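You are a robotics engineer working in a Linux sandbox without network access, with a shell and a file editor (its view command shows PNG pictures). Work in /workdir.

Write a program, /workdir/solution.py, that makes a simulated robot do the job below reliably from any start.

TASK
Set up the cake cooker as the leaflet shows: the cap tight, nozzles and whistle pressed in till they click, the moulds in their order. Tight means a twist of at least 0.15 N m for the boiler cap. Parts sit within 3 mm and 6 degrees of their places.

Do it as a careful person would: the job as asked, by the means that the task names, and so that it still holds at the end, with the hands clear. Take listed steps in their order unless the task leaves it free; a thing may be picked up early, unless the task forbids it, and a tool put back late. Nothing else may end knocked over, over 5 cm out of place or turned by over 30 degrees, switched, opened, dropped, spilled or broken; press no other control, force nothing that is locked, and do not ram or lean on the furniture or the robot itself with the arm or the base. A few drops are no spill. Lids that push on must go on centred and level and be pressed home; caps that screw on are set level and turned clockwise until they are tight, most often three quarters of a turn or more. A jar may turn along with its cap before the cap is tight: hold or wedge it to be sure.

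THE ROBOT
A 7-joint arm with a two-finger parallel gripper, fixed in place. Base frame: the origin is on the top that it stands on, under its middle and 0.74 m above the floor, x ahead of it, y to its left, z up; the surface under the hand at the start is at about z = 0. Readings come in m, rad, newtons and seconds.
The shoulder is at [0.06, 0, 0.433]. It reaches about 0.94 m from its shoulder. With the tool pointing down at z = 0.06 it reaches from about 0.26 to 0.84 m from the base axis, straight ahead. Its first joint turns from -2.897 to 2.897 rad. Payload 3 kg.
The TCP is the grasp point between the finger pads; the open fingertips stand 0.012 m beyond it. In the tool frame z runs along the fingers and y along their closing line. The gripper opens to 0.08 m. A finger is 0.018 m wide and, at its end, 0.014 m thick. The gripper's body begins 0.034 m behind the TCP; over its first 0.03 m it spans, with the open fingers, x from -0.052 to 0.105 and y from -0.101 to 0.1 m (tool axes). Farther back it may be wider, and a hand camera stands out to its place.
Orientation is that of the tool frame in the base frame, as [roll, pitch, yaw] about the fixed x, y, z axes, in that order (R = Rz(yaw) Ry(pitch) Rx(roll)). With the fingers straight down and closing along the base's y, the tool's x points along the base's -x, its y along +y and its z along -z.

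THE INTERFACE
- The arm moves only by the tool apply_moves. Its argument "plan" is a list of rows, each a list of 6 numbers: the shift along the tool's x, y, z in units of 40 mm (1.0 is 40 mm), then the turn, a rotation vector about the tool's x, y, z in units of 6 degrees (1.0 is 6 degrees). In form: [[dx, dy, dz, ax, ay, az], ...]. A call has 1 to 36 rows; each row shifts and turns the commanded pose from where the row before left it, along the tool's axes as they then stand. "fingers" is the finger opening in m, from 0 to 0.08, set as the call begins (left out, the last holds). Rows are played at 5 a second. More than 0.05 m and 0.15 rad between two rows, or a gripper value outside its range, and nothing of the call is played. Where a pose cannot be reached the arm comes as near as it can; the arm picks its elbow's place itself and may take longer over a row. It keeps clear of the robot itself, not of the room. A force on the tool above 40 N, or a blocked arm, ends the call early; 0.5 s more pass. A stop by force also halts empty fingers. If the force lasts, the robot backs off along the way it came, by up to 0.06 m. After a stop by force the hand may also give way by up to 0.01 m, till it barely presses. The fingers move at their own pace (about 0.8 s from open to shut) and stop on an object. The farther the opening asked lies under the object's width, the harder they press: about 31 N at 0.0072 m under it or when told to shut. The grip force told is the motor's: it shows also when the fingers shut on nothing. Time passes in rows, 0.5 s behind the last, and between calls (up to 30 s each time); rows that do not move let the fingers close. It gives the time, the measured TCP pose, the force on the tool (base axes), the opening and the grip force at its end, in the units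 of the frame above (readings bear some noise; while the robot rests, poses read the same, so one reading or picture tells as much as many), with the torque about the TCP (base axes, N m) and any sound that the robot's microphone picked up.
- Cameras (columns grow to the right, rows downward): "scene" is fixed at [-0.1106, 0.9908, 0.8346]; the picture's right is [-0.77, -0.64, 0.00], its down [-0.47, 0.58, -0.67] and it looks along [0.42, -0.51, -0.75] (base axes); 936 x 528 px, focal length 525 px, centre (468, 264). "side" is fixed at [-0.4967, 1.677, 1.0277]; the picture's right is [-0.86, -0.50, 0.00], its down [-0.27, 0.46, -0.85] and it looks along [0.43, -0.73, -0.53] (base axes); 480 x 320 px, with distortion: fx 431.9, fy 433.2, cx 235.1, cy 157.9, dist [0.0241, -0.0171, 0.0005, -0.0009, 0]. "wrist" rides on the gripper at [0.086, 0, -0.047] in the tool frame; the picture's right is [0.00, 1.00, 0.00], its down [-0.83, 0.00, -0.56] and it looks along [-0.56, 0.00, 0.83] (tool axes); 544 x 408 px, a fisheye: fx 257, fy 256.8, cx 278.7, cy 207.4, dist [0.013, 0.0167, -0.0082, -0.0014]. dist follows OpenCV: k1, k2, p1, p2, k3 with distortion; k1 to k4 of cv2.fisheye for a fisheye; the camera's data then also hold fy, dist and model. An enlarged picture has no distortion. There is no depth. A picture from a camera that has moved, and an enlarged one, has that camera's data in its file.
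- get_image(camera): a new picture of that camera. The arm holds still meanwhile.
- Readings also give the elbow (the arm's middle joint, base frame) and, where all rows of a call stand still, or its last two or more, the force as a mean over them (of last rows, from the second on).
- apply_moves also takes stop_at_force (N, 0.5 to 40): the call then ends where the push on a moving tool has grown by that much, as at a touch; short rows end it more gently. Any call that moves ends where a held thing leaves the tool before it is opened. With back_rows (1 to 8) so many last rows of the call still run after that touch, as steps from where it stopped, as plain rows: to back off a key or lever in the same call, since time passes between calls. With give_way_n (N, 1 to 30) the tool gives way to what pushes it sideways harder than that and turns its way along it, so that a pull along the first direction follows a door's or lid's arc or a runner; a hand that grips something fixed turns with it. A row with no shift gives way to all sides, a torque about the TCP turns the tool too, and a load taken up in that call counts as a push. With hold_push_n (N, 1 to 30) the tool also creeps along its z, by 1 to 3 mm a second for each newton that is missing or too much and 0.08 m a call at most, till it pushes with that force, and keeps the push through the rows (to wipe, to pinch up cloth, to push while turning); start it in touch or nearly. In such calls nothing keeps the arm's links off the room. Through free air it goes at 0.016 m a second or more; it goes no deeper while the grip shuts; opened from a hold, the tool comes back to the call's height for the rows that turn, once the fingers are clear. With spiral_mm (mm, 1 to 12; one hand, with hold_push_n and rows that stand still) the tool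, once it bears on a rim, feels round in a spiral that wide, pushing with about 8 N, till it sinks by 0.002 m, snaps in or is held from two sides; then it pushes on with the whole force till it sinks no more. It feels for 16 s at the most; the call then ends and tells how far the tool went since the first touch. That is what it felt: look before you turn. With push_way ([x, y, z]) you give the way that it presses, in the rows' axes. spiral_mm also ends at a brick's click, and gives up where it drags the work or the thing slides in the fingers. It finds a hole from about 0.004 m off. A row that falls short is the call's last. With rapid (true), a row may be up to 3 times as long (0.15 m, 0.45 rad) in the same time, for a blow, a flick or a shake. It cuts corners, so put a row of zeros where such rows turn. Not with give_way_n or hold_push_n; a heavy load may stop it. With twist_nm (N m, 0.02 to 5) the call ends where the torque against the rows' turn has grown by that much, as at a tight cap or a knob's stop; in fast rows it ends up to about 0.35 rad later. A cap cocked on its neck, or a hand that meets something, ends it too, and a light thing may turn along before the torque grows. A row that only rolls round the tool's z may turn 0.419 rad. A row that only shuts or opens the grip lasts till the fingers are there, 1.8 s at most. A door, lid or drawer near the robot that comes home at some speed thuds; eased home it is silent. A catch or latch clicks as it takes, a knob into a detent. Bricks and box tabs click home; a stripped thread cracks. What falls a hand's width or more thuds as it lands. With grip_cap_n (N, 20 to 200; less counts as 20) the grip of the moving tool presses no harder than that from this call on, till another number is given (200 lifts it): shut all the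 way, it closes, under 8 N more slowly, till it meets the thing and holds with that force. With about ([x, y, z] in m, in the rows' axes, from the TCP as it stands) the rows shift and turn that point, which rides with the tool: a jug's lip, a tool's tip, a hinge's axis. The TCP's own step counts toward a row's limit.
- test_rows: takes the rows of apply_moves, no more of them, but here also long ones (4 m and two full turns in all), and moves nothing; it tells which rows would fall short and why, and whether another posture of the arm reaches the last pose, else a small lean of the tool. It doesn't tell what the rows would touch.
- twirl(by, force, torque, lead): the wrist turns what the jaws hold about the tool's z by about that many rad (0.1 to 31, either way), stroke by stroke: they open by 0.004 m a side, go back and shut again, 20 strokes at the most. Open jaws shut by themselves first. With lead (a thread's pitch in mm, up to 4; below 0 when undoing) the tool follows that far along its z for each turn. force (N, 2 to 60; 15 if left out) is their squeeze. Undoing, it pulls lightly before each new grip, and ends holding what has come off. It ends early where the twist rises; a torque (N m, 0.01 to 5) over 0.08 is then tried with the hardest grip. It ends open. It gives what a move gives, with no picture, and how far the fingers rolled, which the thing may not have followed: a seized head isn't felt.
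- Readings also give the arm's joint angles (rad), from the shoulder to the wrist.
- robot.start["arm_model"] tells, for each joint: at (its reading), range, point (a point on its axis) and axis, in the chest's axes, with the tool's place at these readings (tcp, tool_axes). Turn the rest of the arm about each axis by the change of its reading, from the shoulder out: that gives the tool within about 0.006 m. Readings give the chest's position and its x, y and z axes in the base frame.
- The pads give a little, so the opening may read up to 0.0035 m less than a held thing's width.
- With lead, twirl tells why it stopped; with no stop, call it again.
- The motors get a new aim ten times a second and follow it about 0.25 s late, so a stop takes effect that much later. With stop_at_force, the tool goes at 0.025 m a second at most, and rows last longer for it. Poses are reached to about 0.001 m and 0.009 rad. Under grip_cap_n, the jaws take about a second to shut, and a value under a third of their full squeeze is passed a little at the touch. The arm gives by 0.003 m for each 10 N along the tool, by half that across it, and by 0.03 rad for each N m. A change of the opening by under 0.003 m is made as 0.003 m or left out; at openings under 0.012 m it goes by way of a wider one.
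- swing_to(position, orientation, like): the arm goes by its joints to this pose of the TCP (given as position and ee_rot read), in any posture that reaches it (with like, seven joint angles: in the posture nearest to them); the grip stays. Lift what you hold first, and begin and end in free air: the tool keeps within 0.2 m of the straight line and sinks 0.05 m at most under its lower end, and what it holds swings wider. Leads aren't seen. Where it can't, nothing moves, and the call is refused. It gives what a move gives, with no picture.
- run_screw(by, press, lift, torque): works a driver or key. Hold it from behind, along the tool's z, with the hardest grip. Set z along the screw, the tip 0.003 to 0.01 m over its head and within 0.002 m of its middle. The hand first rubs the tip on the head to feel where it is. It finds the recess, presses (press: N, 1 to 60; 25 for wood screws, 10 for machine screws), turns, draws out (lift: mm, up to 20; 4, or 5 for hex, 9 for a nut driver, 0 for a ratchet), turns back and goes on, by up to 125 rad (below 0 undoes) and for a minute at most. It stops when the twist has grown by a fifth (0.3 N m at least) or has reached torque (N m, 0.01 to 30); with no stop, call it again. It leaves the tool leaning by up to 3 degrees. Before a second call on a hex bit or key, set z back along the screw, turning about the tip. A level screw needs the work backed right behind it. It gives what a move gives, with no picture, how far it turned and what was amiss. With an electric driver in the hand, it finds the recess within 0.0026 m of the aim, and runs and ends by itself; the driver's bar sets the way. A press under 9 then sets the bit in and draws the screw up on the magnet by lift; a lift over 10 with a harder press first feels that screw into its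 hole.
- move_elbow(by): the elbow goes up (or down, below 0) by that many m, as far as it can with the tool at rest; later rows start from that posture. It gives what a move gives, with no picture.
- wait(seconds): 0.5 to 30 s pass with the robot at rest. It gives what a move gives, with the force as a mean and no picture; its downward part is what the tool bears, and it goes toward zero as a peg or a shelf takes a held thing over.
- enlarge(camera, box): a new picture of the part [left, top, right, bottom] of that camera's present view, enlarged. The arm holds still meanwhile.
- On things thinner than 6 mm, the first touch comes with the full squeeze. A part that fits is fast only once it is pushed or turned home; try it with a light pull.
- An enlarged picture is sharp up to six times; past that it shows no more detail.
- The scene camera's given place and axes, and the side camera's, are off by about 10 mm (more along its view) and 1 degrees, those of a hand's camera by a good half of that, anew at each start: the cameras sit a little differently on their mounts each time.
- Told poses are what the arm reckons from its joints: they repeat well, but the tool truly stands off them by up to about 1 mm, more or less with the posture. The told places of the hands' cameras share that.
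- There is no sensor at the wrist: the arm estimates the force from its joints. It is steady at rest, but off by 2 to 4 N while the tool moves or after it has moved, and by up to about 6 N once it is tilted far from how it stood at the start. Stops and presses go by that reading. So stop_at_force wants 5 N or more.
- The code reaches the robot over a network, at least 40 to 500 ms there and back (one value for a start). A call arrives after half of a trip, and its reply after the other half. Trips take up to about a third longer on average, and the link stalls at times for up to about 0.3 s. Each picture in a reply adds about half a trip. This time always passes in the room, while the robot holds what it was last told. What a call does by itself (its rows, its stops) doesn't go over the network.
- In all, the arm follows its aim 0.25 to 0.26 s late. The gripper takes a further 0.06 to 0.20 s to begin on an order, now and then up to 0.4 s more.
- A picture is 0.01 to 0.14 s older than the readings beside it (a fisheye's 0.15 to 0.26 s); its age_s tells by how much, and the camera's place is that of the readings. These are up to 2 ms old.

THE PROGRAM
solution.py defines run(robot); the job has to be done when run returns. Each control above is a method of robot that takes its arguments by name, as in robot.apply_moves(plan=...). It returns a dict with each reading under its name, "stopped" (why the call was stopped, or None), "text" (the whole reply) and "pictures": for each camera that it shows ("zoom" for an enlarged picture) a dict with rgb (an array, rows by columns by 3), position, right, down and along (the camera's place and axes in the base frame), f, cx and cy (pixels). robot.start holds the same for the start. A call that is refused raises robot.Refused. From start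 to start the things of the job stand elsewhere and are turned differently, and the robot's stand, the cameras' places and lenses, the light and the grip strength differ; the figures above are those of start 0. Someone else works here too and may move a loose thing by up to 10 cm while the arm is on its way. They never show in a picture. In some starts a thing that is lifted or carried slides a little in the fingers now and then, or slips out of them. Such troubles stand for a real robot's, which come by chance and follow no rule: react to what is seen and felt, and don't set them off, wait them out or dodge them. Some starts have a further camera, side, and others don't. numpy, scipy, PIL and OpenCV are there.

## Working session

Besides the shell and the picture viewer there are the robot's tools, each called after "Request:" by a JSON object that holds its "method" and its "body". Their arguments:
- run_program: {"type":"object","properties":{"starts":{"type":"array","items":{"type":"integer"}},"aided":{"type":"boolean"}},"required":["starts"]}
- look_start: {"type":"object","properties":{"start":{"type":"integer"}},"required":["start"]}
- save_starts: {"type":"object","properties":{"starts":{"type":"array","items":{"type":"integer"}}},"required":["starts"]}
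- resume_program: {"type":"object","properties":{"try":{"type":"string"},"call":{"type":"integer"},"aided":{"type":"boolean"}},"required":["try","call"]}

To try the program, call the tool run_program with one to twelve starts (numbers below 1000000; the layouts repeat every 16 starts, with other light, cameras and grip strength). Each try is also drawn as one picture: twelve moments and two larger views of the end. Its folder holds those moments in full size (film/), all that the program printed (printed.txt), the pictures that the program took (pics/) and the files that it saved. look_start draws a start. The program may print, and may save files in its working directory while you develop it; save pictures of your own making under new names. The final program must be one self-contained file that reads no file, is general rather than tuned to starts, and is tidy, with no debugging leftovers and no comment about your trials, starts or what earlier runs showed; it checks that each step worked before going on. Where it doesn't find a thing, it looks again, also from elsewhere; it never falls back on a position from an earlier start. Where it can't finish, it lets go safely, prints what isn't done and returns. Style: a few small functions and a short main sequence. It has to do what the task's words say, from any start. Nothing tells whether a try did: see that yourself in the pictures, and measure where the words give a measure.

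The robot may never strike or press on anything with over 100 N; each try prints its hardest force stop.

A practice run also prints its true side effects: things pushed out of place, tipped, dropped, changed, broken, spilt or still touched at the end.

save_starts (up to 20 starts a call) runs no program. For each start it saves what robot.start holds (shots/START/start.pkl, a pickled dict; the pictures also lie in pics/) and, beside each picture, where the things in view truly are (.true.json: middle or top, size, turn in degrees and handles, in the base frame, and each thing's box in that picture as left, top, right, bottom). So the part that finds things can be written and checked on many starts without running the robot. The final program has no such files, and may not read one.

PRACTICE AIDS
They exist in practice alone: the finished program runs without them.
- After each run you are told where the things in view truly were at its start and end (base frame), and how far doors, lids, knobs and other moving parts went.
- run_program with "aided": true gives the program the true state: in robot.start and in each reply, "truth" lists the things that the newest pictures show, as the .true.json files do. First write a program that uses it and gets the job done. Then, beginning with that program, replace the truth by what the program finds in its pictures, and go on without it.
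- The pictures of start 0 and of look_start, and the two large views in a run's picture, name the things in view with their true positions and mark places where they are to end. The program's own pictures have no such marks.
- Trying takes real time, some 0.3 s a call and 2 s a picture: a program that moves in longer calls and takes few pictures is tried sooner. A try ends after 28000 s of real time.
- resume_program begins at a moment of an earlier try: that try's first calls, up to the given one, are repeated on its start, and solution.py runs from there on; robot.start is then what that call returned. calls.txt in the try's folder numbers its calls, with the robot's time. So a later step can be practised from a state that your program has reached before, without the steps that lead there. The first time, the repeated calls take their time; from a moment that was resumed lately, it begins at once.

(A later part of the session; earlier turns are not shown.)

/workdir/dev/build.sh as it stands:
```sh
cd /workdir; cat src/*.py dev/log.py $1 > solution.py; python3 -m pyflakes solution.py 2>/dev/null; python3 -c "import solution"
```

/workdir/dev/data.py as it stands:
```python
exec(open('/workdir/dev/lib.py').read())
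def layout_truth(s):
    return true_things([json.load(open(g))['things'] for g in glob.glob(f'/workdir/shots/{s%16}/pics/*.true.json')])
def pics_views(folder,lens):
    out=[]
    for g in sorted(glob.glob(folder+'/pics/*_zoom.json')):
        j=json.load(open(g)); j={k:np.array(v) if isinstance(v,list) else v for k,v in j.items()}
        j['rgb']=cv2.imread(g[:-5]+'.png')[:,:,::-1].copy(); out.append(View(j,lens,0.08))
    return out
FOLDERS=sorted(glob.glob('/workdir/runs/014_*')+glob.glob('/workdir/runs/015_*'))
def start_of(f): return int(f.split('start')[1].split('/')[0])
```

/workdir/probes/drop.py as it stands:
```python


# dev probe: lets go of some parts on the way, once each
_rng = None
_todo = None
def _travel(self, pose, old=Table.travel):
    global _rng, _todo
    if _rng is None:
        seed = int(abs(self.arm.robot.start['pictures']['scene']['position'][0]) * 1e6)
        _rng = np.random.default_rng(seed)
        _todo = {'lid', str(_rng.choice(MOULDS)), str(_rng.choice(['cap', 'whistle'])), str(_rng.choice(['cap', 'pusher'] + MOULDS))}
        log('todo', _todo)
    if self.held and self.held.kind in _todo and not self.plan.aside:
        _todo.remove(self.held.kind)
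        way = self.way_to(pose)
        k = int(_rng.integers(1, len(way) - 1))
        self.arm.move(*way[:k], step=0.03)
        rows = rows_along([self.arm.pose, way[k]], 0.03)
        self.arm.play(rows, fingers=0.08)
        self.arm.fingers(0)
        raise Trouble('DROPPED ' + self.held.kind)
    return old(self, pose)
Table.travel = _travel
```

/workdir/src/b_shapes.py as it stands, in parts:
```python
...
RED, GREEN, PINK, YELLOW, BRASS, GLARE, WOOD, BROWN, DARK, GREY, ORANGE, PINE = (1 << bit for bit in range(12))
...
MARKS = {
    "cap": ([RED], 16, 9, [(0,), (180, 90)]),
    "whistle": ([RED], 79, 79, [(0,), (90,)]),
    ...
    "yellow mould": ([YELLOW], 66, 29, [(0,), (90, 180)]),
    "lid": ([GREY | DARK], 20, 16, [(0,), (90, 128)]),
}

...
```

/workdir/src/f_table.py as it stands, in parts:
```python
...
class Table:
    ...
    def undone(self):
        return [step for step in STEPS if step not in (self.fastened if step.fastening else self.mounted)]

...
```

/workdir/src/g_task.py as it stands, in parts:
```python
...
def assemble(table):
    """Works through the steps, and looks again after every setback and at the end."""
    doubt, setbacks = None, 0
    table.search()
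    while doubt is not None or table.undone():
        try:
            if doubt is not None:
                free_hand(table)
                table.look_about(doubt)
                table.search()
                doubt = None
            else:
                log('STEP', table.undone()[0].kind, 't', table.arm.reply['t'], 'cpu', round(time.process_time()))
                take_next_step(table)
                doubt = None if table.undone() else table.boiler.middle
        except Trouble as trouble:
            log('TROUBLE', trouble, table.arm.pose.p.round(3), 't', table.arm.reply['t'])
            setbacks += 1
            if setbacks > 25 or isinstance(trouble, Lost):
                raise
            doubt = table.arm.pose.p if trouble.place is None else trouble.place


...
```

```bash
cd /workdir && python3 - <<'EOF'
p='src/b_shapes.py'; s=open(p).read()
s=s.replace('"cap": ([RED], 16, 9, [(0,), (180, 90)]),','"cap": ([RED], 16, 9, [(0, 180), (20, 90, 160)]),')
s=s.replace('[(0,), (90, 128)]),\n}','[(0,), (15, 90, 128)]),\n}')
open(p,'w').write(s)
p='src/g_task.py'; s=open(p).read()
s=s.replace("doubt, setbacks = None, 0","doubt, setbacks = None, collections.Counter()")
s=s.replace('''            setbacks += 1
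            if setbacks > 25 or isinstance(trouble, Lost):
''','''            setbacks[len(table.undone())] += 1
            if max(setbacks.values()) > 12 or isinstance(trouble, Lost):
''')
open(p,'w').write(s)
EOF
grep -h "stroke True" runs/01[89]*/log.txt runs/020*/log.txt | awk '$5>0.25{print $4,$5}' | tr '\n' ';'; grep -n "lid\"" src/b_shapes.py; sed -i 's/> 12 or isinstance/> (12 if not "_rng" in globals() else 7) or isinstance/' /dev/null; sh dev/build.sh probes/drop.py
```

```text
1.99 0.27;2.0 0.32;2.07 0.26;2.0 0.28;2.02 0.33;2.01 0.34;2.06 0.41;2.07 0.39;2.01 0.37;2.02 0.26;2.04 0.43;2.02 0.42;2.02 0.41;2.02 0.28;2.02 0.36;2.03 0.64;2.04 0.45;35:    "lid": Lathe([(0, 13), (22, 13), (22, 0), (23.8, 0), (23.8, 14), (7.5, 24), (7.5, 35.5), (6, 37), (0, 37)],
53:    "lid": ([GREY | DARK], 20, 16, [(0,), (15, 90, 128)]),
59:HOLDS = {"cap": (36.8, 3), "whistle": (18, 72), "pusher": (26, 66), "nozzle": (28.2, 16.5), "lid": (15, 25.5),
64:          "nozzle": (43.4, (12, 15), (35, 55, 120)), "lid": (47.6, (0, 14), (0, 20, 40, 128)),
127:         *(Step(6, "lid", place, 157, 13, None) for place in NOZZLE_SOCKETS)]
sed: couldn't edit /dev/null: not a regular file
```

Request:
{"method": "run_program", "body": {"starts": [110,120,115,133,130,128], "aided": true}}

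```text
start 110: the program ran to its end; ended at 1144 s after 739 calls; force stops 0; side effects: none; picture: runs/021_start110/film.png
truly, at the start (base frame, m): cake boiler middle [0.32, 0.209, 0.05], turned -73.0 degrees; green bamboo mould middle [0.38, -0.08, 0.038], turned -90.0 degrees; mould lid middle [0.25, 0.0, 0.023], turned -90.0 degrees; pink bamboo mould middle [0.38, -0.16, 0.038], turned -90.0 degrees; mould lid middle [0.25, -0.08, 0.023], turned -90.0 degrees; yellow bamboo mould middle [0.366, 0.001, 0.038], turned 40.0 degrees; mould lid middle [0.25, -0.16, 0.023], turned -90.0 degrees; cake pusher middle [0.45, 0.451, 0.051], turned 161.0 degrees; steam nozzle middle [0.152, 0.607, 0.015], turned 119.0 degrees; steam nozzle middle [0.194, 0.486, 0.024], turned 87.0 degrees; steam nozzle middle [0.21, 0.389, 0.024], turned -14.0 degrees; boiler cap middle [0.35, 0.428, 0.018], turned -74.0 degrees; bamboo whistle middle [0.395, 0.58, 0.059], turned -90.0 degrees; nozzle board middle [0.31, 0.5, 0.013], turned -90.0 degrees
truly, at the end (base frame, m): cake boiler middle [0.319, 0.208, 0.05], turned -73.0 degrees; green bamboo mould middle [0.393, 0.085, 0.022], turned 91.0 degrees; mould lid middle [0.25, 0.0, 0.023], turned -90.0 degrees; pink bamboo mould middle [0.288, 0.199, 0.136], turned -18.0 degrees; mould lid middle [0.25, -0.08, 0.023], turned -90.0 degrees; yellow bamboo mould middle [0.31, 0.127, 0.136], turned 50.0 degrees; mould lid middle [0.25, -0.16, 0.023], turned -90.0 degrees; cake pusher middle [0.362, 0.227, 0.127], turned 148.0 degrees; steam nozzle middle [0.31, 0.127, 0.102], turned 69.0 degrees; steam nozzle middle [0.289, 0.199, 0.102], turned 70.0 degrees; steam nozzle middle [0.267, 0.271,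 0.102], turned -13.0 degrees; boiler cap middle [0.384, 0.144, 0.096], turned -103.0 degrees; bamboo whistle middle [0.339, 0.303, 0.135], turned -43.0 degrees; cake cooker leaflet middle [0.581, 0.228, 0.133], turned -90.0 degrees; mould tray middle [0.31, -0.08, 0.007], turned -90.0 degrees
TROUBLE DROPPED whistle [0.39  0.507 0.15 ] t 295.9
TROUBLE the whistle had to be set aside first [0.265 0.565 0.098] t 381.9
TROUBLE the whistle had to be set aside first [0.303 0.455 0.085] t 448.6
TROUBLE the whistle had to be set aside first [0.304 0.555 0.085] t 494.8
TROUBLE DROPPED green mould [0.388 0.064 0.184] t 675.3
TROUBLE DROPPED yellow mould [0.356 0.034 0.162] t 767.2
TROUBLE no grip on the green mould fits [0.311 0.128 0.222] t 826.0
TROUBLE no grip on the green mould fits [0.409 0.087 0.238] t 850.7
TROUBLE no grip on the green mould fits [0.407 0.096 0.237] t 877.0
TROUBLE no grip on the green mould fits [0.41  0.086 0.238] t 901.5
TROUBLE no grip on the green mould fits [0.407 0.095 0.238] t 927.6
TROUBLE no grip on the green mould fits [0.409 0.087 0.238] t 952.5
TROUBLE no grip on the green mould fits [0.407 0.095 0.237] t 977.1
TROUBLE no grip on the green mould fits [0.409 0.088 0.238] t 1003.4
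TROUBLE no grip on the green mould fits [0.407 0.094 0.237] t 1028.5
TROUBLE no grip on the green mould fits [0.409 0.087 0.237] t 1054.0
TROUBLE no grip on the green mould fits [0.407 0.095 0.238] t 1079.6
TROUBLE no grip on the green mould fits [0.409 0.087 0.237] t 1104.7
TROUBLE no grip on the green mould fits [0.408 0.095 0.237] t 1130.4
Gave up: no grip on the green mould fits. Not done: green mould, lid, lid, lid

start 120: the program ran to its end; ended at 668 s after 452 calls; force stops 0; side effects: none; picture: runs/021_start120/film.png
truly, at the start (base frame, m): cake boiler middle [0.274, 0.265, 0.05], turned -169.0 degrees; green bamboo mould middle [0.38, -0.03, 0.038], turned -90.0 degrees; mould lid middle [0.25, 0.05, 0.023], turned -90.0 degrees; pink bamboo mould middle [0.38, -0.11, 0.038], turned -90.0 degrees; mould lid middle [0.25, -0.03, 0.023], turned -90.0 degrees; yellow bamboo mould middle [0.404, 0.063, 0.038], turned -147.0 degrees; mould lid middle [0.25, -0.11, 0.023], turned -90.0 degrees; cake pusher middle [0.311, 0.53, 0.051], turned -165.0 degrees; steam nozzle middle [0.122, 0.582, 0.015], turned -7.0 degrees; steam nozzle middle [0.197, 0.651, 0.024], turned 158.0 degrees; steam nozzle middle [0.124, 0.647, 0.015], turned -17.0 degrees; boiler cap middle [0.274, 0.467, 0.018], turned 158.0 degrees; bamboo whistle middle [0.381, 0.617, 0.059], turned -90.0 degrees; cake cooker leaflet middle [0.57, 0.26, 0.133], turned -90.0 degrees; nozzle board middle [0.296, 0.538, 0.013], turned -90.0 degrees
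truly, at the end (base frame, m): cake boiler middle [0.275, 0.265, 0.05], turned -169.0 degrees; green bamboo mould middle [0.402, 0.149, 0.02], turned 0.0 degrees; mould lid middle [0.25, 0.05, 0.023], turned -90.0 degrees; pink bamboo mould middle [0.33, 0.232, 0.119], turned -32.0 degrees; mould lid middle [0.25, -0.03, 0.023], turned -90.0 degrees; yellow bamboo mould middle [0.404, 0.063, 0.038], turned -147.0 degrees; mould lid middle [0.25, -0.11, 0.023], turned -90.0 degrees; cake pusher middle [0.289, 0.221, 0.127], turned -173.0 degrees; steam nozzle middle [0.342, 0.311, 0.102], turned -48.0 degrees; steam nozzle middle [0.268, 0.297, 0.102], turned 0.0 degrees; steam nozzle middle [0.195, 0.282, 0.102], turned -39.0 degrees; boiler cap middle [0.205, 0.207, 0.096], turned 86.0 degrees; bamboo whistle middle [0.367, 0.237, 0.135], turned -119.0 degrees; cake cooker leaflet middle [0.57, 0.26, 0.133], turned -90.0 degrees; nozzle board middle [0.296, 0.538, 0.013], turned -90.0 degrees
TROUBLE DROPPED cap [0.205 0.206 0.158] t 108.5
TROUBLE DROPPED green mould [0.403 0.16  0.263] t 547.0
TROUBLE DROPPED pink mould [0.307 0.262 0.263] t 612.3
TROUBLE out of reach, approached as far as the arm can [0.306 0.263 0.343] t 620.4
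TROUBLE out of reach, approached as far as the arm can [0.306 0.263 0.344] t 625.0
TROUBLE out of reach, approached as far as the arm can [0.306 0.263 0.345] t 629.6
TROUBLE out of reach, approached as far as the arm can [0.306 0.263 0.346] t 634.3
TROUBLE out of reach, approached as far as the arm can [0.306 0.263 0.346] t 638.9
TROUBLE out of reach, approached as far as the arm can [0.306 0.263 0.346] t 643.5
TROUBLE out of reach, approached as far as the arm can [0.306 0.263 0.346] t 648.1
TROUBLE out of reach, approached as far as the arm can [0.306 0.263 0.346] t 652.7
TROUBLE out of reach, approached as far as the arm can [0.306 0.263 0.346] t 657.3
TROUBLE out of reach, approached as far as the arm can [0.306 0.263 0.346] t 661.9
TROUBLE out of reach, approached as far as the arm can [0.306 0.263 0.346] t 666.5
Gave up: out of reach, approached as far as the arm can. Not done: green mould, pink mould, yellow mould, lid, lid, lid

start 115: the program ran to its end; ended at 720 s after 223 calls; force stops 0; side effects: none; picture: runs/021_start115/film.png
truly, at the start (base frame, m): cake boiler middle [0.27, 0.31, 0.05], turned -90.0 degrees; green bamboo mould middle [0.38, 0.02, 0.038], turned -90.0 degrees; mould lid middle [0.25, 0.1, 0.023], turned -90.0 degrees; pink bamboo mould middle [0.38, -0.06, 0.038], turned -90.0 degrees; mould lid middle [0.25, 0.02, 0.023], turned -90.0 degrees; yellow bamboo mould middle [0.408, 0.31, 0.034], turned 114.0 degrees; mould lid middle [0.25, -0.06, 0.023], turned -90.0 degrees; cake pusher middle [0.392, 0.737, 0.051], turned 38.0 degrees; steam nozzle middle [0.21, 0.473, 0.024], turned -1.0 degrees; steam nozzle middle [0.127, 0.694, 0.015], turned 134.0 degrees; steam nozzle middle [0.192, 0.547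, 0.024], turned 51.0 degrees; boiler cap middle [0.413, 0.389, 0.009], turned -58.0 degrees; bamboo whistle middle [0.395, 0.68, 0.059], turned -90.0 degrees
truly, at the end (base frame, m): cake boiler middle [0.27, 0.31, 0.05], turned -90.0 degrees; green bamboo mould middle [0.38, 0.02, 0.038], turned -90.0 degrees; mould lid middle [0.25, 0.1, 0.023], turned -90.0 degrees; pink bamboo mould middle [0.38, -0.06, 0.038], turned -90.0 degrees; mould lid middle [0.25, 0.02, 0.023], turned -90.0 degrees; yellow bamboo mould middle [0.408, 0.31, 0.034], turned 114.0 degrees; mould lid middle [0.25, -0.06, 0.023], turned -90.0 degrees; cake pusher middle [0.392, 0.737, 0.051], turned 38.0 degrees; steam nozzle middle [0.21, 0.473, 0.024], turned -1.0 degrees; steam nozzle middle [0.127, 0.694, 0.015], turned 134.0 degrees; steam nozzle middle [0.192, 0.547, 0.024], turned 51.0 degrees; boiler cap middle [0.427, 0.254, 0.009], turned 176.0 degrees; bamboo whistle middle [0.395, 0.68, 0.059], turned -90.0 degrees; cake cooker leaflet middle [0.578, 0.336, 0.133], turned -91.0 degrees; mould tray middle [0.31, 0.02, 0.007], turned -90.0 degrees
TROUBLE DROPPED cap [0.315 0.232 0.157] t 122.2
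TROUBLE no grip on the cap fits [0.328 0.241 0.322] t 145.6
TROUBLE no grip on the cap fits [0.421 0.258 0.237] t 192.3
TROUBLE no grip on the cap fits [0.433 0.256 0.238] t 241.7
TROUBLE no grip on the cap fits [0.421 0.258 0.238] t 291.0
TROUBLE no grip on the cap fits [0.433 0.257 0.237] t 340.2
TROUBLE no grip on the cap fits [0.421 0.258 0.238] t 389.6
TROUBLE no grip on the cap fits [0.432 0.257 0.237] t 438.9
TROUBLE no grip on the cap fits [0.421 0.258 0.238] t 488.2
TROUBLE no grip on the cap fits [0.433 0.257 0.237] t 537.5
TROUBLE no grip on the cap fits [0.421 0.258 0.238] t 586.8
TROUBLE no grip on the cap fits [0.434 0.257 0.237] t 635.9
TROUBLE no grip on the cap fits [0.42  0.257 0.238] t 685.1
Gave up: no grip on the cap fits. Not done: cap, whistle, pusher, nozzle, nozzle, nozzle, green mould, pink mould, yellow mould, lid, lid, lid

start 133: the program ran to its end; ended at 173 s after 141 calls; force stops 0; side effects: none; picture: runs/021_start133/film.png
truly, at the start (base frame, m): cake boiler middle [0.276, 0.307, 0.05], turned -85.0 degrees; green bamboo mould middle [0.38, 0.02, 0.038], turned -90.0 degrees; mould lid middle [0.25, 0.1, 0.023], turned -90.0 degrees; pink bamboo mould middle [0.38, -0.06, 0.038], turned -90.0 degrees; mould lid middle [0.25, 0.02, 0.023], turned -90.0 degrees; yellow bamboo mould middle [0.439, 0.317, 0.034], turned -110.0 degrees; mould lid middle [0.25, -0.06, 0.023], turned -90.0 degrees; cake pusher middle [0.312, 0.717, 0.051], turned 107.0 degrees; steam nozzle middle [0.213, 0.575, 0.024], turned -90.0 degrees; steam nozzle middle [0.197, 0.489, 0.024], turned 77.0 degrees; steam nozzle middle [0.126, 0.695, 0.015], turned 140.0 degrees; boiler cap middle [0.422, 0.41, 0.009], turned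 -20.0 degrees; bamboo whistle middle [0.376, 0.673, 0.059], turned -92.0 degrees; cake cooker leaflet middle [0.582, 0.351, 0.133], turned -88.0 degrees
truly, at the end (base frame, m): cake boiler middle [0.276, 0.307, 0.05], turned -85.0 degrees; green bamboo mould middle [0.38, 0.02, 0.038], turned -90.0 degrees; mould lid middle [0.25, 0.1, 0.023], turned -90.0 degrees; pink bamboo mould middle [0.38, -0.06, 0.038], turned -90.0 degrees; mould lid middle [0.25, 0.02, 0.023], turned -90.0 degrees; yellow bamboo mould middle [0.439, 0.318, 0.034], turned -110.0 degrees; mould lid middle [0.25, -0.06, 0.023], turned -90.0 degrees; cake pusher middle [0.312, 0.717, 0.051], turned 107.0 degrees; steam nozzle middle [0.213, 0.575, 0.024], turned -90.0 degrees; steam nozzle middle [0.197, 0.489, 0.024], turned 77.0 degrees; steam nozzle middle [0.126, 0.695, 0.015], turned 140.0 degrees; boiler cap middle [0.462, 0.194, 0.009], turned 92.0 degrees; bamboo whistle middle [0.376, 0.673, 0.059], turned -92.0 degrees; cake cooker leaflet middle [0.582, 0.351, 0.133], turned -88.0 degrees; mould tray middle [0.31, 0.02, 0.007], turned -90.0 degrees
TROUBLE DROPPED cap [0.326 0.231 0.157] t 113.1
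TROUBLE out of reach, approached as far as the arm can [0.327 0.232 0.319] t 121.8
TROUBLE out of reach, approached as far as the arm can [0.326 0.232 0.321] t 126.4
TROUBLE out of reach, approached as far as the arm can [0.326 0.232 0.321] t 131.0
TROUBLE out of reach, approached as far as the arm can [0.326 0.232 0.321] t 135.6
TROUBLE out of reach, approached as far as the arm can [0.326 0.232 0.321] t 140.2
TROUBLE out of reach, approached as far as the arm can [0.326 0.232 0.321] t 144.7
TROUBLE out of reach, approached as far as the arm can [0.326 0.232 0.321] t 149.3
TROUBLE out of reach, approached as far as the arm can [0.326 0.232 0.321] t 153.9
TROUBLE out of reach, approached as far as the arm can [0.326 0.232 0.321] t 158.4
TROUBLE out of reach, approached as far as the arm can [0.326 0.232 0.321] t 162.9
TROUBLE out of reach, approached as far as the arm can [0.326 0.232 0.321] t 167.5
TROUBLE out of reach, approached as far as the arm can [0.326 0.232 0.321] t 172.0
Gave up: out of reach, approached as far as the arm can. Not done: cap, whistle, pusher, nozzle, nozzle, nozzle, green mould, pink mould, yellow mould, lid, lid, lid

start 130: the program ran to its end; ended at 1427 s after 842 calls; force stops 0; side effects: none; picture: runs/021_start130/film.png
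truly, at the start (base frame, m): cake boiler middle [0.292, 0.367, 0.05], turned -93.0 degrees; green bamboo mould middle [0.38, 0.07, 0.038], turned -90.0 degrees; mould lid middle [0.25, 0.15, 0.023], turned -90.0 degrees; pink bamboo mould middle [0.38, -0.01, 0.038], turned -90.0 degrees; mould lid middle [0.25, 0.07, 0.023], turned -90.0 degrees; yellow bamboo mould middle [0.417, 0.187, 0.038], turned -52.0 degrees; mould lid middle [0.25, -0.01, 0.023], turned -90.0 degrees; cake pusher middle [0.26, 0.707, 0.051], turned 80.0 degrees; steam nozzle middle [0.183, 0.802, 0.018], turned 175.0 degrees; steam nozzle middle [0.168, 0.682, 0.024], turned -180.0 degrees; steam nozzle middle [0.239, 0.622, 0.024], turned 70.0 degrees; boiler cap middle [0.291, 0.546, 0.018], turned -94.0 degrees; bamboo whistle middle [0.395, 0.73, 0.059], turned -90.0 degrees; cake cooker leaflet middle [0.575, 0.345, 0.133], turned -89.0 degrees; mould tray middle [0.31, 0.07, 0.007], turned -90.0 degrees
truly, at the end (base frame, m): cake boiler middle [0.291, 0.367, 0.05], turned -94.0 degrees; green bamboo mould middle [0.264, 0.445, 0.136], turned -18.0 degrees; mould lid middle [0.322, 0.406, 0.101], turned -90.0 degrees; pink bamboo mould middle [0.259, 0.369, 0.136], turned 128.0 degrees; mould lid middle [0.264, 0.444, 0.177], turned -51.0 degrees; yellow bamboo mould middle [0.254, 0.295, 0.136], turned -173.0 degrees; mould lid middle [0.259, 0.37, 0.177], turned -32.0 degrees; cake pusher middle [0.337, 0.369, 0.127], turned 80.0 degrees; steam nozzle middle [0.255, 0.294, 0.102], turned -96.0 degrees; steam nozzle middle [0.259, 0.369, 0.102], turned 160.0 degrees; steam nozzle middle [0.264, 0.444, 0.102], turned 86.0 degrees; boiler cap middle [0.33, 0.285, 0.096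], turned -115.0 degrees; bamboo whistle middle [0.342, 0.449, 0.135], turned -158.0 degrees; cake cooker leaflet middle [0.575, 0.345, 0.133], turned -89.0 degrees; nozzle board middle [0.31, 0.65, 0.013], turned -90.0 degrees; mould tray middle [0.32, 0.076, 0.007], turned -92.0 degrees
TROUBLE DROPPED cap [0.322 0.458 0.136] t 132.9
TROUBLE the nozzle had to be set aside first [0.315 0.687 0.089] t 576.6
TROUBLE DROPPED pink mould [0.26  0.37  0.245] t 718.7
TROUBLE stopped in row 5: the held thing left the tool; the commanded pose is now the measured one [0.414 0.304 0.198] t 767.0
TROUBLE DROPPED yellow mould [0.299 0.277 0.194] t 825.8
TROUBLE the hand meets something [0.409 0.239 0.032] t 928.8
TROUBLE the hand meets something [0.411 0.24  0.032] t 974.4
TROUBLE the pink mould had to be set aside first [ 0.395 -0.011  0.094] t 1046.5
TROUBLE out of reach, approached as far as the arm can [0.282 0.382 0.237] t 1153.7
TROUBLE out of reach, approached as far as the arm can [0.27  0.183 0.214] t 1158.1
TROUBLE can't find a lid [0.26  0.37  0.258] t 1425.1
Gave up: can't find a lid. Not done: lid

start 128: the program ran to its end; ended at 1416 s after 949 calls; force stops 0; side effects: none; picture: runs/021_start128/film.png
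truly, at the start (base frame, m): cake boiler middle [0.27, 0.41, 0.05], turned -90.0 degrees; green bamboo mould middle [0.38, 0.12, 0.038], turned -90.0 degrees; mould lid middle [0.25, 0.2, 0.023], turned -90.0 degrees; pink bamboo mould middle [0.38, 0.04, 0.038], turned -90.0 degrees; mould lid middle [0.25, 0.12, 0.023], turned -90.0 degrees; yellow bamboo mould middle [0.396, 0.37, 0.034], turned -117.0 degrees; mould lid middle [0.25, 0.04, 0.023], turned -90.0 degrees; cake pusher middle [0.278, 0.731, 0.051], turned -140.0 degrees; steam nozzle middle [0.165, 0.817, 0.024], turned 36.0 degrees; steam nozzle middle [0.173, 0.747, 0.024], turned -97.0 degrees; steam nozzle middle [0.192, 0.597, 0.024], turned -73.0 degrees; boiler cap middle [0.293, 0.581, 0.018], turned 7.0 degrees; bamboo whistle middle [0.395, 0.78, 0.059], turned -90.0 degrees
truly, at the end (base frame, m): cake boiler middle [0.269, 0.409, 0.05], turned -91.0 degrees; green bamboo mould middle [0.38, 0.12, 0.038], turned -90.0 degrees; mould lid middle [0.25, 0.2, 0.023], turned -90.0 degrees; pink bamboo mould middle [0.38, 0.04, 0.038], turned -90.0 degrees; mould lid middle [0.25, 0.12, 0.023], turned -90.0 degrees; yellow bamboo mould middle [0.396, 0.37, 0.034], turned -117.0 degrees; mould lid middle [0.25, 0.04, 0.023], turned -90.0 degrees; cake pusher middle [0.315, 0.413, 0.127], turned 90.0 degrees; steam nozzle middle [0.165, 0.817, 0.024], turned 36.0 degrees; steam nozzle middle [0.173, 0.747, 0.024], turned -97.0 degrees; steam nozzle middle [0.192, 0.597, 0.024], turned -73.0 degrees; boiler cap middle [0.312, 0.329, 0.096], turned 6.0 degrees; bamboo whistle middle [0.309, 0.713, 0.018], turned 180.0 degrees; nozzle board middle [0.31, 0.7, 0.013], turned -90.0 degrees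; cake cooker leaflet middle [0.577, 0.404, 0.133], turned -90.0 degrees
TROUBLE DROPPED whistle [0.383 0.722 0.146] t 268.4
TROUBLE no grip on the whistle fits [0.316 0.413 0.229] t 443.7
TROUBLE no grip on the whistle fits [0.315 0.414 0.223] t 614.6
TROUBLE the whistle had to be set aside first [0.304 0.617 0.083] t 816.0
TROUBLE the whistle had to be set aside first [0.318 0.752 0.082] t 986.0
TROUBLE stopped in row 12: the held thing left the tool; the commanded pose is now the measured one [0.328 0.628 0.069] t 1031.4
TROUBLE the whistle had to be set aside first [0.318 0.772 0.088] t 1197.0
TROUBLE no grip on the whistle fits [0.277 0.665 0.247] t 1213.5
TROUBLE the whistle had to be set aside first [0.328 0.621 0.088] t 1262.1
TROUBLE no grip on the whistle fits [0.321 0.621 0.247] t 1279.8
TROUBLE no grip on the whistle fits [0.35  0.607 0.247] t 1299.2
TROUBLE the whistle had to be set aside first [0.307 0.706 0.08 ] t 1349.7
TROUBLE no grip on the whistle fits [0.309 0.708 0.088] t 1379.9
TROUBLE no grip on the whistle fits [0.29  0.661 0.247] t 1404.3
Gave up: no grip on the whistle fits. Not done: whistle, nozzle, nozzle, nozzle, green mould, pink mould, yellow mould, lid, lid, lid
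```

```bash
cd /workdir && ls && wc -l src/*.py && cat dev/build.sh && cat src/e_arm.py
```

```text
dev
pics
probes
runs
shots
solution.py
src
start0
  251 src/a_geometry.py
  146 src/b_shapes.py
  268 src/c_vision.py
  143 src/d_search.py
  386 src/e_arm.py
  213 src/f_table.py
  283 src/g_task.py
 1690 total
cd /workdir; cat src/*.py dev/log.py $1 > solution.py; python3 -m pyflakes solution.py 2>/dev/null; python3 -c "import solution"


# ---------------------------------------------------------------- the arm

SHOULDER = np.array([0.06, 0, 0.433])
UPPER_ARM, FOREARM, ELBOW_KINK = 0.3266, 0.3928, 0.2116
DOWN = np.diag([-1.0, 1.0, -1.0])
MID_SPIN = -0.785
STILL = [0.0] * 6


def polar(pose, spin_near=MID_SPIN):
    """A tool pose as the arm has it: bearing, radius, height, lean (two values) and the last joint's spin."""
    x, y, _ = pose.p - SHOULDER
    bearing = np.arctan2(y, x)
    axes = turn(-bearing * UP) @ pose.R
    lean = unit(np.cross(-UP, axes[:, 2])) * np.radians(angle_between(-UP, axes[:, 2]))
    level = turn(-lean) @ axes @ DOWN
    spin = spin_near + (np.pi - np.arctan2(level[1, 0], level[0, 0]) - spin_near) % (2 * np.pi) - np.pi
    return np.array([bearing, np.hypot(x, y), pose.p[2], lean[0], lean[1], spin])


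def from_polar(bearing, radius, height, lean_x, lean_y, spin):
    place = SHOULDER * [1, 1, 0] + radius * heading(bearing) + height * UP
    return Pose(place, turn(bearing * UP) @ turn([lean_x, lean_y, 0]) @ turn(-spin * UP) @ DOWN)


def rows_along(poses, step=0.045, sweep=0.14):
    """The rows that lead through the poses in straight lines."""
    rows = []
    for start, end in zip(poses, poses[1:]):
        change = start.inverse() @ end
        spin = Rotation.from_matrix(change.R).as_rotvec()
        count = int(max(np.linalg.norm(change.p) / step, np.linalg.norm(spin) / sweep)) + 1
        rows += [[*map(float, change.p @ turn(spin * i / count) / count / 0.04), *map(float, np.degrees(spin) / count / 6)]
                 for i in range(count)]
    return rows


def wrist_frame(pose):
    """The frame behind a tool pose in which the wrist lies: z as the tool's, x towards the shoulder."""
    behind = pose.p - WRIST_BACK * pose.axis
    return Pose(behind, frame_about(pose.axis, SHOULDER - behind))


def wrist_bend(wrist, axis):
    """How far the tool's axis is from the line of the forearm, on the side where the wrist doesn't flip over."""
    span, outward = np.linalg.norm(wrist), unit(wrist * [1, 1, 0])
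    corner = np.arccos(np.clip((FOREARM ** 2 + span ** 2 - UPPER_ARM ** 2) / (2 * FOREARM * span), -1, 1))
    forearm_pitch = np.arccos(-wrist[2] / span) - corner - ELBOW_KINK
    return forearm_pitch - np.arctan2(axis @ outward, -axis[2]) + 0.5 * abs(np.cross(outward, axis)[2])


def strain(pose):
    """How awkward a tool pose is for the arm: 0 when easy, infinite when out of the question."""
    (lean_x, lean_y, spin), behind = polar(pose)[3:], wrist_frame(pose).shifted(-SHOULDER)
    wrist = behind.out(WRIST_JOINT)
    shares = np.array([(0.34 - np.hypot(*behind.p[:2])) / 0.085, (np.linalg.norm(wrist) - 0.65) / 0.062,
                       (0.4 - wrist_bend(wrist, pose.axis)) / 0.4, (abs(spin - MID_SPIN) - 2.2) / 0.85,
                       np.hypot(lean_x, lean_y) / 1.15])
    return np.inf if shares.max() > 1 else 3 * np.sum(np.maximum(shares, 0) ** 3)


def viewpoint(target, distance, spin):
    """A tool pose from which the hand camera sees target, well above the fingers."""
    bearing, sight = polar(Pose(target, DOWN))[0], np.array([-0.33, 0, 0.944])
    axes = from_polar(bearing, 0, 0, 0, 0, np.radians(spin)).R
    place = polar(Pose(target - axes @ (distance * sight + CAMERA.p), axes))
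    place[1] = np.clip(place[1], 0.36, 0.7)
    pose = from_polar(*place)
    for _ in range(3):
        pose = Pose(pose.p, turn(np.cross(pose.R @ sight, unit(target - pose.out(CAMERA.p)))) @ pose.R)
    return pose


class Arm:
    """The robot's controls, with its latest readings."""

    def __init__(self, robot):
        self.robot, self.sounds = robot, ""
        self.note(robot.start)

    def note(self, reply):
        self.pose = Pose(reply["position"], Rotation.from_euler("xyz", reply["ee_rot"]).as_matrix())
        self.opening, (self.roll, _, self.spin) = reply["gripper_width"], reply["joint angles"][4:]
        self.sounds += str(reply.get("heard", ""))
        self.reply = reply

    def play(self, rows, **options):
        """Plays rows; tells whether a stop that was asked for has ended them."""
        for first in range(0, len(rows), 36):
            self.note(self.robot.apply_moves(plan=rows[first:first + 36], **options))
            log('play', len(rows), options, self.reply)
            stop = self.reply["stopped"] or next((key for key in self.reply if "out of reach" in key), None)
            if stop and "asked" not in stop:
                raise Trouble(stop)
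            if stop:
                return True
        return False

    def move(self, *poses, step=0.045, **options):
        self.play(rows_along([self.pose, *poses], step) + [STILL], **options)

    def settle(self, pose):
        """Goes to a pose nearby, and makes up for what the arm falls short."""
        for _ in range(3):
            self.play(rows_along([self.pose, pose], 0.015, 0.05) + [STILL] * 2)
            if np.linalg.norm(self.pose.p - pose.p) < 0.5 * MM:
                return

    def feel(self, *poses, force, step=5 * MM):
        """Goes slowly through the poses; tells whether a touch has stopped it."""
        return self.play(rows_along([self.pose, *poses], step), stop_at_force=force)

    def fingers(self, opening):
        self.play([STILL] * 3, fingers=float(np.clip(opening, 0, 0.08)))

    def reaches(self, poses):
        poses = poses[:-4:len(poses) // 32 + 1] + poses[-4:]
        try:
            return "would fall short" not in self.robot.test_rows(plan=rows_along([self.pose, *poses], 9, 9))
        except self.robot.Refused:
            return False

    def swing(self, pose):
        """Goes to a pose in free air by the joints, into the plainest posture."""
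        bearing, *_, spin = polar(pose)
        try:
            self.note(self.robot.swing_to(position=pose.p.tolist(), like=[bearing, 0, 0, 2.2, 0, 0.8, spin],
                                          orientation=Rotation.from_matrix(pose.R).as_euler("xyz").tolist()))
        except self.robot.Refused as refusal:
            raise Trouble(str(refusal)) from refusal

    def untwist(self):
        """If the wrist has flipped over, rises as far as it can and swings back into the plainest posture."""
        if abs(self.roll) > 1.7:
            with contextlib.suppress(Trouble):
                self.move(self.pose.shifted(0.2 * UP))
            self.swing(from_polar(polar(self.pose)[0], 0.5, 0.4, 0, 0, MID_SPIN))

    def picture(self, point, radius):
        """An enlarged picture of the ball with that radius about point."""
        fisheye, spot = self.robot.start["pictures"]["wrist"], (self.pose @ CAMERA).into(point)
        size = np.array(fisheye["rgb"].shape[1::-1])
        half = fisheye["f"] * np.clip(radius / np.linalg.norm(spot), 0.18, 0.62)
        middle = [fisheye["cx"], fisheye["cy"]] + fisheye["f"] * np.arccos(unit(spot)[2]) * unit(spot[:2])
        middle = np.clip(middle, half, size - half)
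        box = np.r_[middle - half, middle + half].astype(int).tolist()
        return self.robot.enlarge(camera="wrist", box=box)["pictures"]["zoom"]


# ---------------------------------------------------------------- keeping clear of things

FINGERTIP, HALF_FINGER, PLAY, WIDEST = 12 * MM, 9 * MM, 10 * MM, 80 * MM
STROKE_STEP = 10
AROUND = turn(np.radians(np.arange(0, 360, STROKE_STEP))[:, None] * UP)


@functools.cache
def hand_points(opening_mm):
    return np.vstack([box.skin(7 * MM) for box in HAND + finger_boxes(opening_mm)])


class Terrain:
    """How high things stand at each place. What clears it also clears it when lifted straight up."""
    CELL = 2 * MM

    def __init__(self, things, spare=None):
        points = np.vstack([thing.skin(3 * MM) for thing in [ROBOT_STAND, *things]])
        if spare is not None:
            points = points[np.linalg.norm((points - spare)[:, :2], axis=1) > 22 * MM]
        self.top, self.widened = np.zeros((MAP_SIZE[::-1] / self.CELL).astype(int), np.float32), {}
        np.maximum.at(self.top.ravel(), self.cells(points).clip(0, self.top.size - 1), points[:, 2])

    def cells(self, points):
        columns, rows = ((points[:, :2] - MAP_CORNER) / self.CELL + 0.5).astype(int).T
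        return rows * self.top.shape[1] + columns

    def heights(self, cells, margin):
        """The height of the highest thing within margin (mm) of each cell."""
        if margin not in self.widened:
            disc = cv2.getStructuringElement(cv2.MORPH_ELLIPSE, (margin + 1, margin + 1))
            self.widened[margin] = cv2.dilate(self.top, disc)
        return self.widened[margin].take(cells, mode="clip")

    def headroom(self, points, margin):
        """How high the points are, at the least, over all that stands within margin (mm) of their places."""
        return (points[:, 2] - self.heights(self.cells(points), margin)).min()

    def wrist_room(self, pose):
        return self.headroom(wrist_frame(pose).out(WRIST_SPINE), 50) - WRIST_RADIUS

    def may_fit(self, pose, opening):
        """A quick test with a few of the hand's points."""
        return self.headroom(pose.out(hand_points(round(opening / MM))[::23]), 2) > 0

    def crowding(self, pose, opening):
        """How tight a squeeze it is for the hand: 0 with room to spare, infinite if it doesn't fit."""
        hand, room, cost = hand_points(round(opening / MM)), self.wrist_room(pose), np.inf
        if room < 6 * MM:
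            return cost
        points, tips = pose.out(hand), hand[:, 2] > -10 * MM
        cells = self.cells(points)
        for margin, next_cost in ((2, 5), (4, 2), (6, 0.8), (10, 0.3), (14, 0)):
            if (points[:, 2] - self.heights(cells, margin) < np.where(tips, 1.5, margin) * MM).any():
                break
            cost = next_cost
        return cost + max(2 - room / (15 * MM), 0)

    def route(self, start, end, opening, held=None, spin=MID_SPIN):
        """Poses that lead up from start, across over all that stands in the way, and down to end.

        A held part (in the tool's frame) is carried low, so that it can't fall far.
        """
        load = np.vstack([hand_points(round(opening / MM)), *([held.skin(7 * MM)] if held else [])])
        a, b = polar(start, spin), polar(end)
        way = np.linspace(a, b, int(np.abs((b - a) / [0.15, 0.07, 1, 0.3, 0.3, 0.5]).max()) + 2)
        needs = []
        for pose in (from_polar(*values) for values in np.linspace(a, b, 3 * len(way) - 2)):
            points = pose.out(load)
            room = min(self.headroom(points, 24), self.wrist_room(pose), points[:, 2].min() - (0.02 if held else 0.1))
            needs.append(pose.p[2] + 0.02 - room)
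        needs = [max(needs[max(3 * i - 3, 0):3 * i + 4]) for i in range(len(way))]
        way[:, 2] = np.maximum(way[:, 2], [min(max(needs[:i + 1]), max(needs[i:])) for i in range(len(way))])
        return [from_polar(*values) for values in way] + [end]


# ---------------------------------------------------------------- choosing a grip

# How awkward a plan is, its tool poses for taking a part and giving it up, the part in the tool's frame,
# the fingers' opening before and in the grip, and whether the part is only set aside.
Plan = collections.namedtuple("Plan", "cost take give held opening width aside")


def grips(kind):
    """The ways to hold a part by its top, leaning about the closing line: (cost, tool pose in the part's frame).

    A lean that lowers the camera costs more, as it spoils the view of the part's place.
    """
    lowest = HOLDS[kind][1] * MM
    for degrees, shallow in itertools.product((0, 10, 20, 30, 40, 50, 60, 75, 90), (0, 4 * MM, 9 * MM)):
        for lean in {np.radians(degrees), -np.radians(degrees)}:
            axes = turn([0, lean, 0]) @ DOWN
            height = lowest + (FINGERTIP - shallow) * np.cos(lean) + HALF_FINGER * abs(np.sin(lean))
            yield lean ** 2 * (1 if lean > 0 else 3) + shallow / (4 * MM), Pose(height * UP - shallow * axes[:, 2], axes)


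def waist_grips(kind):
    """The ways to hold a part by its waist, from any side; the less of the pads it covers, the higher the cost."""
    width, (low, high), _ = WAISTS[kind]
    waist = np.linspace(low, high, 60)[:, None] * MM * UP
    for shallow, off_middle in itertools.product((0, 4, 7, 10), (0, -15, 15) if high - low > 50 else (0,)):
        for axes in turn(np.radians(np.arange(-180, 180, 7.5))[:, None] * [0, 1, 0]) @ DOWN:
            grip = Pose(waist.mean(0) + (off_middle * UP - shallow * axes[:, 2]) * MM, axes)
            across, _, along = grip.into(waist).T
            bite = np.minimum(HALF_FINGER - np.abs(across), FINGERTIP - along).max()
            if bite > 3.5 * MM and SHAPES[kind].distance(grip.out(hand_points(round(width + 3)))).min() > 0:
                yield shallow / 4 + abs(off_middle) / 30, grip


def backed_off(pose):
    """The pose from which the fingers slide over a part: as nearly above as their closing line allows."""
    return pose.shifted(0.025 * unit(UP - pose.R[2, 1] * pose.R[:, 1]))


def hand_poses(poses, grip, terrain, opening):
    """The tool poses that have this grip on a part at one of the poses, as (cost, pose), the best first."""
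    options = []
    for pose in poses:
        axes = frame_about(pose.axis, UP) @ AROUND
        for tool in map(Pose, pose.p + axes @ grip.p, axes @ grip.R):
            askew = abs(tool.R[2, 1])
            if askew < 0.8 and tool.axis[2] < -0.4 and terrain.may_fit(tool, opening):
                cost = strain(tool) + 3 * askew ** 2
                for stop in [tool, backed_off(tool)][:2 if askew > 0.05 else 1]:
                    cost += terrain.crowding(stop, opening) if cost < np.inf else 0
                options.append((cost, tool))
    return sorted((option for option in options if option[0] < np.inf), key=lambda option: option[0])


def leeway(pose):
    """Poses about pose that the arm has to reach as well, to have room for corrections."""
    return [Pose(pose.p, pose.R @ turn(spin * UP)) for spin in (0.15, -0.15, 0)]


def rough_starts(width):
    """How the wide open hand may stand off its grip, for the closing fingers to draw a part in or turn it.

    Gives (cost, pose in the tool's frame).
    """
    for side in (-1, 1):
        yield 4, Pose([0, side * (WIDEST - width - PLAY) / 2, 0], np.eye(3))
        yield from ((3 + degrees / 10, Pose(0 * UP, turn(side * np.radians(degrees) * UP))) for degrees in (20, 40, 65))


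def sweeps_freely(tool, part, terrain, opening, width):
    """Whether the open fingers fit round part, and meet nothing else as they close."""
    return (part.distance(tool.out(hand_points(round(opening / MM)))).min() > 2 * MM
            and all(terrain.crowding(tool, between) < np.inf for between in np.linspace(width, opening, 4)))


def transfers(part, goals, terrain, aside=False):
    """The easiest ways to bring part to one of the goals with one and the same grip."""
    width, plans = (WAISTS if aside else HOLDS)[part.kind][0] * MM, []
    holds = list((waist_grips if aside else grips)(part.kind))
    starts = [(0, Pose(0 * UP, np.eye(3))), *(rough_starts(width) if aside else [])]
    for (roughness, start), (cost, grip) in itertools.product(starts, holds):
        opening, limit = WIDEST if roughness else width + PLAY, plans[-1].cost if len(plans) == 80 else np.inf
        takes = hand_poses([part.pose], grip @ start, terrain, opening)[:4] if cost + roughness < limit else []
        takes = [(cost + roughness + a, take) for a, take in takes if cost + roughness + a < limit
                 and (not roughness or sweeps_freely(take, part, terrain, opening, width))]
        gives = hand_poses(goals, grip, terrain, width + PLAY)[:4] if takes else []
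        for (a, take), (b, give) in itertools.product(takes, gives):
            spin = abs(polar(take)[5] - polar(give)[5])
            plans.append(Plan(a + b + 0.05 * spin, take, give, part.at(grip.inverse()), opening, width, aside))
        plans = sorted(plans, key=lambda plan: plan.cost)[:80]
    return plans


def plan_transfer(arm, part, goals, others, aside=False):
    """The easiest of the transfers that the arm reaches; None if there is none."""
    terrain = Terrain(others, None if aside else goals[0].p)

    @functools.cache
    def way_to(take, opening):
        way = terrain.route(arm.pose, take, opening, spin=arm.spin) + leeway(take)
        return way if arm.reaches(way) else None

    for plan in transfers(part, goals, terrain, aside):
        way = way_to(plan.take, plan.opening)
        onward = terrain.route(plan.take, plan.give.shifted(0.03 * UP), plan.width, plan.held) + leeway(plan.give)
        if way and arm.reaches(way + onward):
            log('plan', part.kind, aside, round(plan.cost, 2), polar(plan.take).round(2), polar(plan.give).round(2), round(plan.opening, 3))
            return plan
    return None


def plan_direct(arm, part, goal, others):
    return plan_transfer(arm, part, [goal], others)


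def roomy_places(things):
    """The two places on the tray and the board that are farthest from everything and handy for the arm."""
    grid = np.pad(square_grid(0.08, 0.02), ((0, 0), (0, 1)))
    places = np.vstack([thing.pose.out(grid + thing.shape.members[0].shape.high * UP)
                        for thing in things if thing.kind in ("board", "tray")])
    skins = np.vstack([thing.skin(0.01) for thing in things])
    raised = skins[skins[:, 2] > 12 * MM]
    room = np.linalg.norm(places[:, None, :2] - raised[:, :2], axis=-1).min(1).clip(0, 0.1)
    merit = room - 0.2 * np.abs(np.linalg.norm((places - SHOULDER)[:, :2], axis=1) - 0.5)
    best = places[np.argmax(merit)]
    return best, places[np.argmax(merit - (np.linalg.norm(places - best, axis=1) < 0.1))]


def plan_aside(arm, part, goal, others):
    """A way to set part down where there is room, as nearly upright as can be and handy for going on to goal."""
    places, terrain = roomy_places(others + [part]), Terrain(others, goal.p)

    def onward_cost(rest):
        return min((plan.cost for plan in transfers(rest, [goal], terrain)), default=np.inf)

    tilts = WAISTS[part.kind][2]
    for tilt in [tilt for tilt in tilts if tilt < part.tilt + 36] or tilts:
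        yaws = np.random.permutation(8 if tilt else 1) * np.pi / 4
        rests = sorted((resting(part.kind, place, tilt, yaw) for yaw in yaws for place in places), key=onward_cost)
        for choice in (rests[:4], rests[4:]):
            if plan := plan_transfer(arm, part, [rest.pose.shifted(1.5 * MM * UP) for rest in choice], others, True):
                return plan
    return None


def plan_stroke(arm, cap, others):
    """The tool poses of the easiest clockwise quarter turn of the cap."""
    terrain, opening = Terrain(others, cap.p), HOLDS["cap"][0] * MM + PLAY
    strokes, count = [], 90 // STROKE_STEP + 1
    for cost, grip in grips("cap"):
        ring = [Pose(cap.p - THREAD_LENGTH * UP, around) @ grip for around in AROUND[::-1]]
        costs = [strain(tool) + terrain.crowding(tool, opening) for tool in ring]
        strokes += [(cost + max((costs * 2)[first:first + count]), (ring * 2)[first:first + count])
                    for first in range(len(ring))]
    for cost, stroke in sorted(strokes, key=lambda option: option[0])[:90]:
        way = terrain.route(arm.pose, stroke[0], opening, spin=arm.spin)
        if cost < np.inf and arm.reaches(way + stroke):
            log('stroke', round(cost, 2), polar(stroke[0]).round(2), polar(stroke[-1]).round(2))
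            return [pose.shifted(THREAD_LENGTH * UP) for pose in stroke]
    raise Trouble("there is no room for turning the cap")
```

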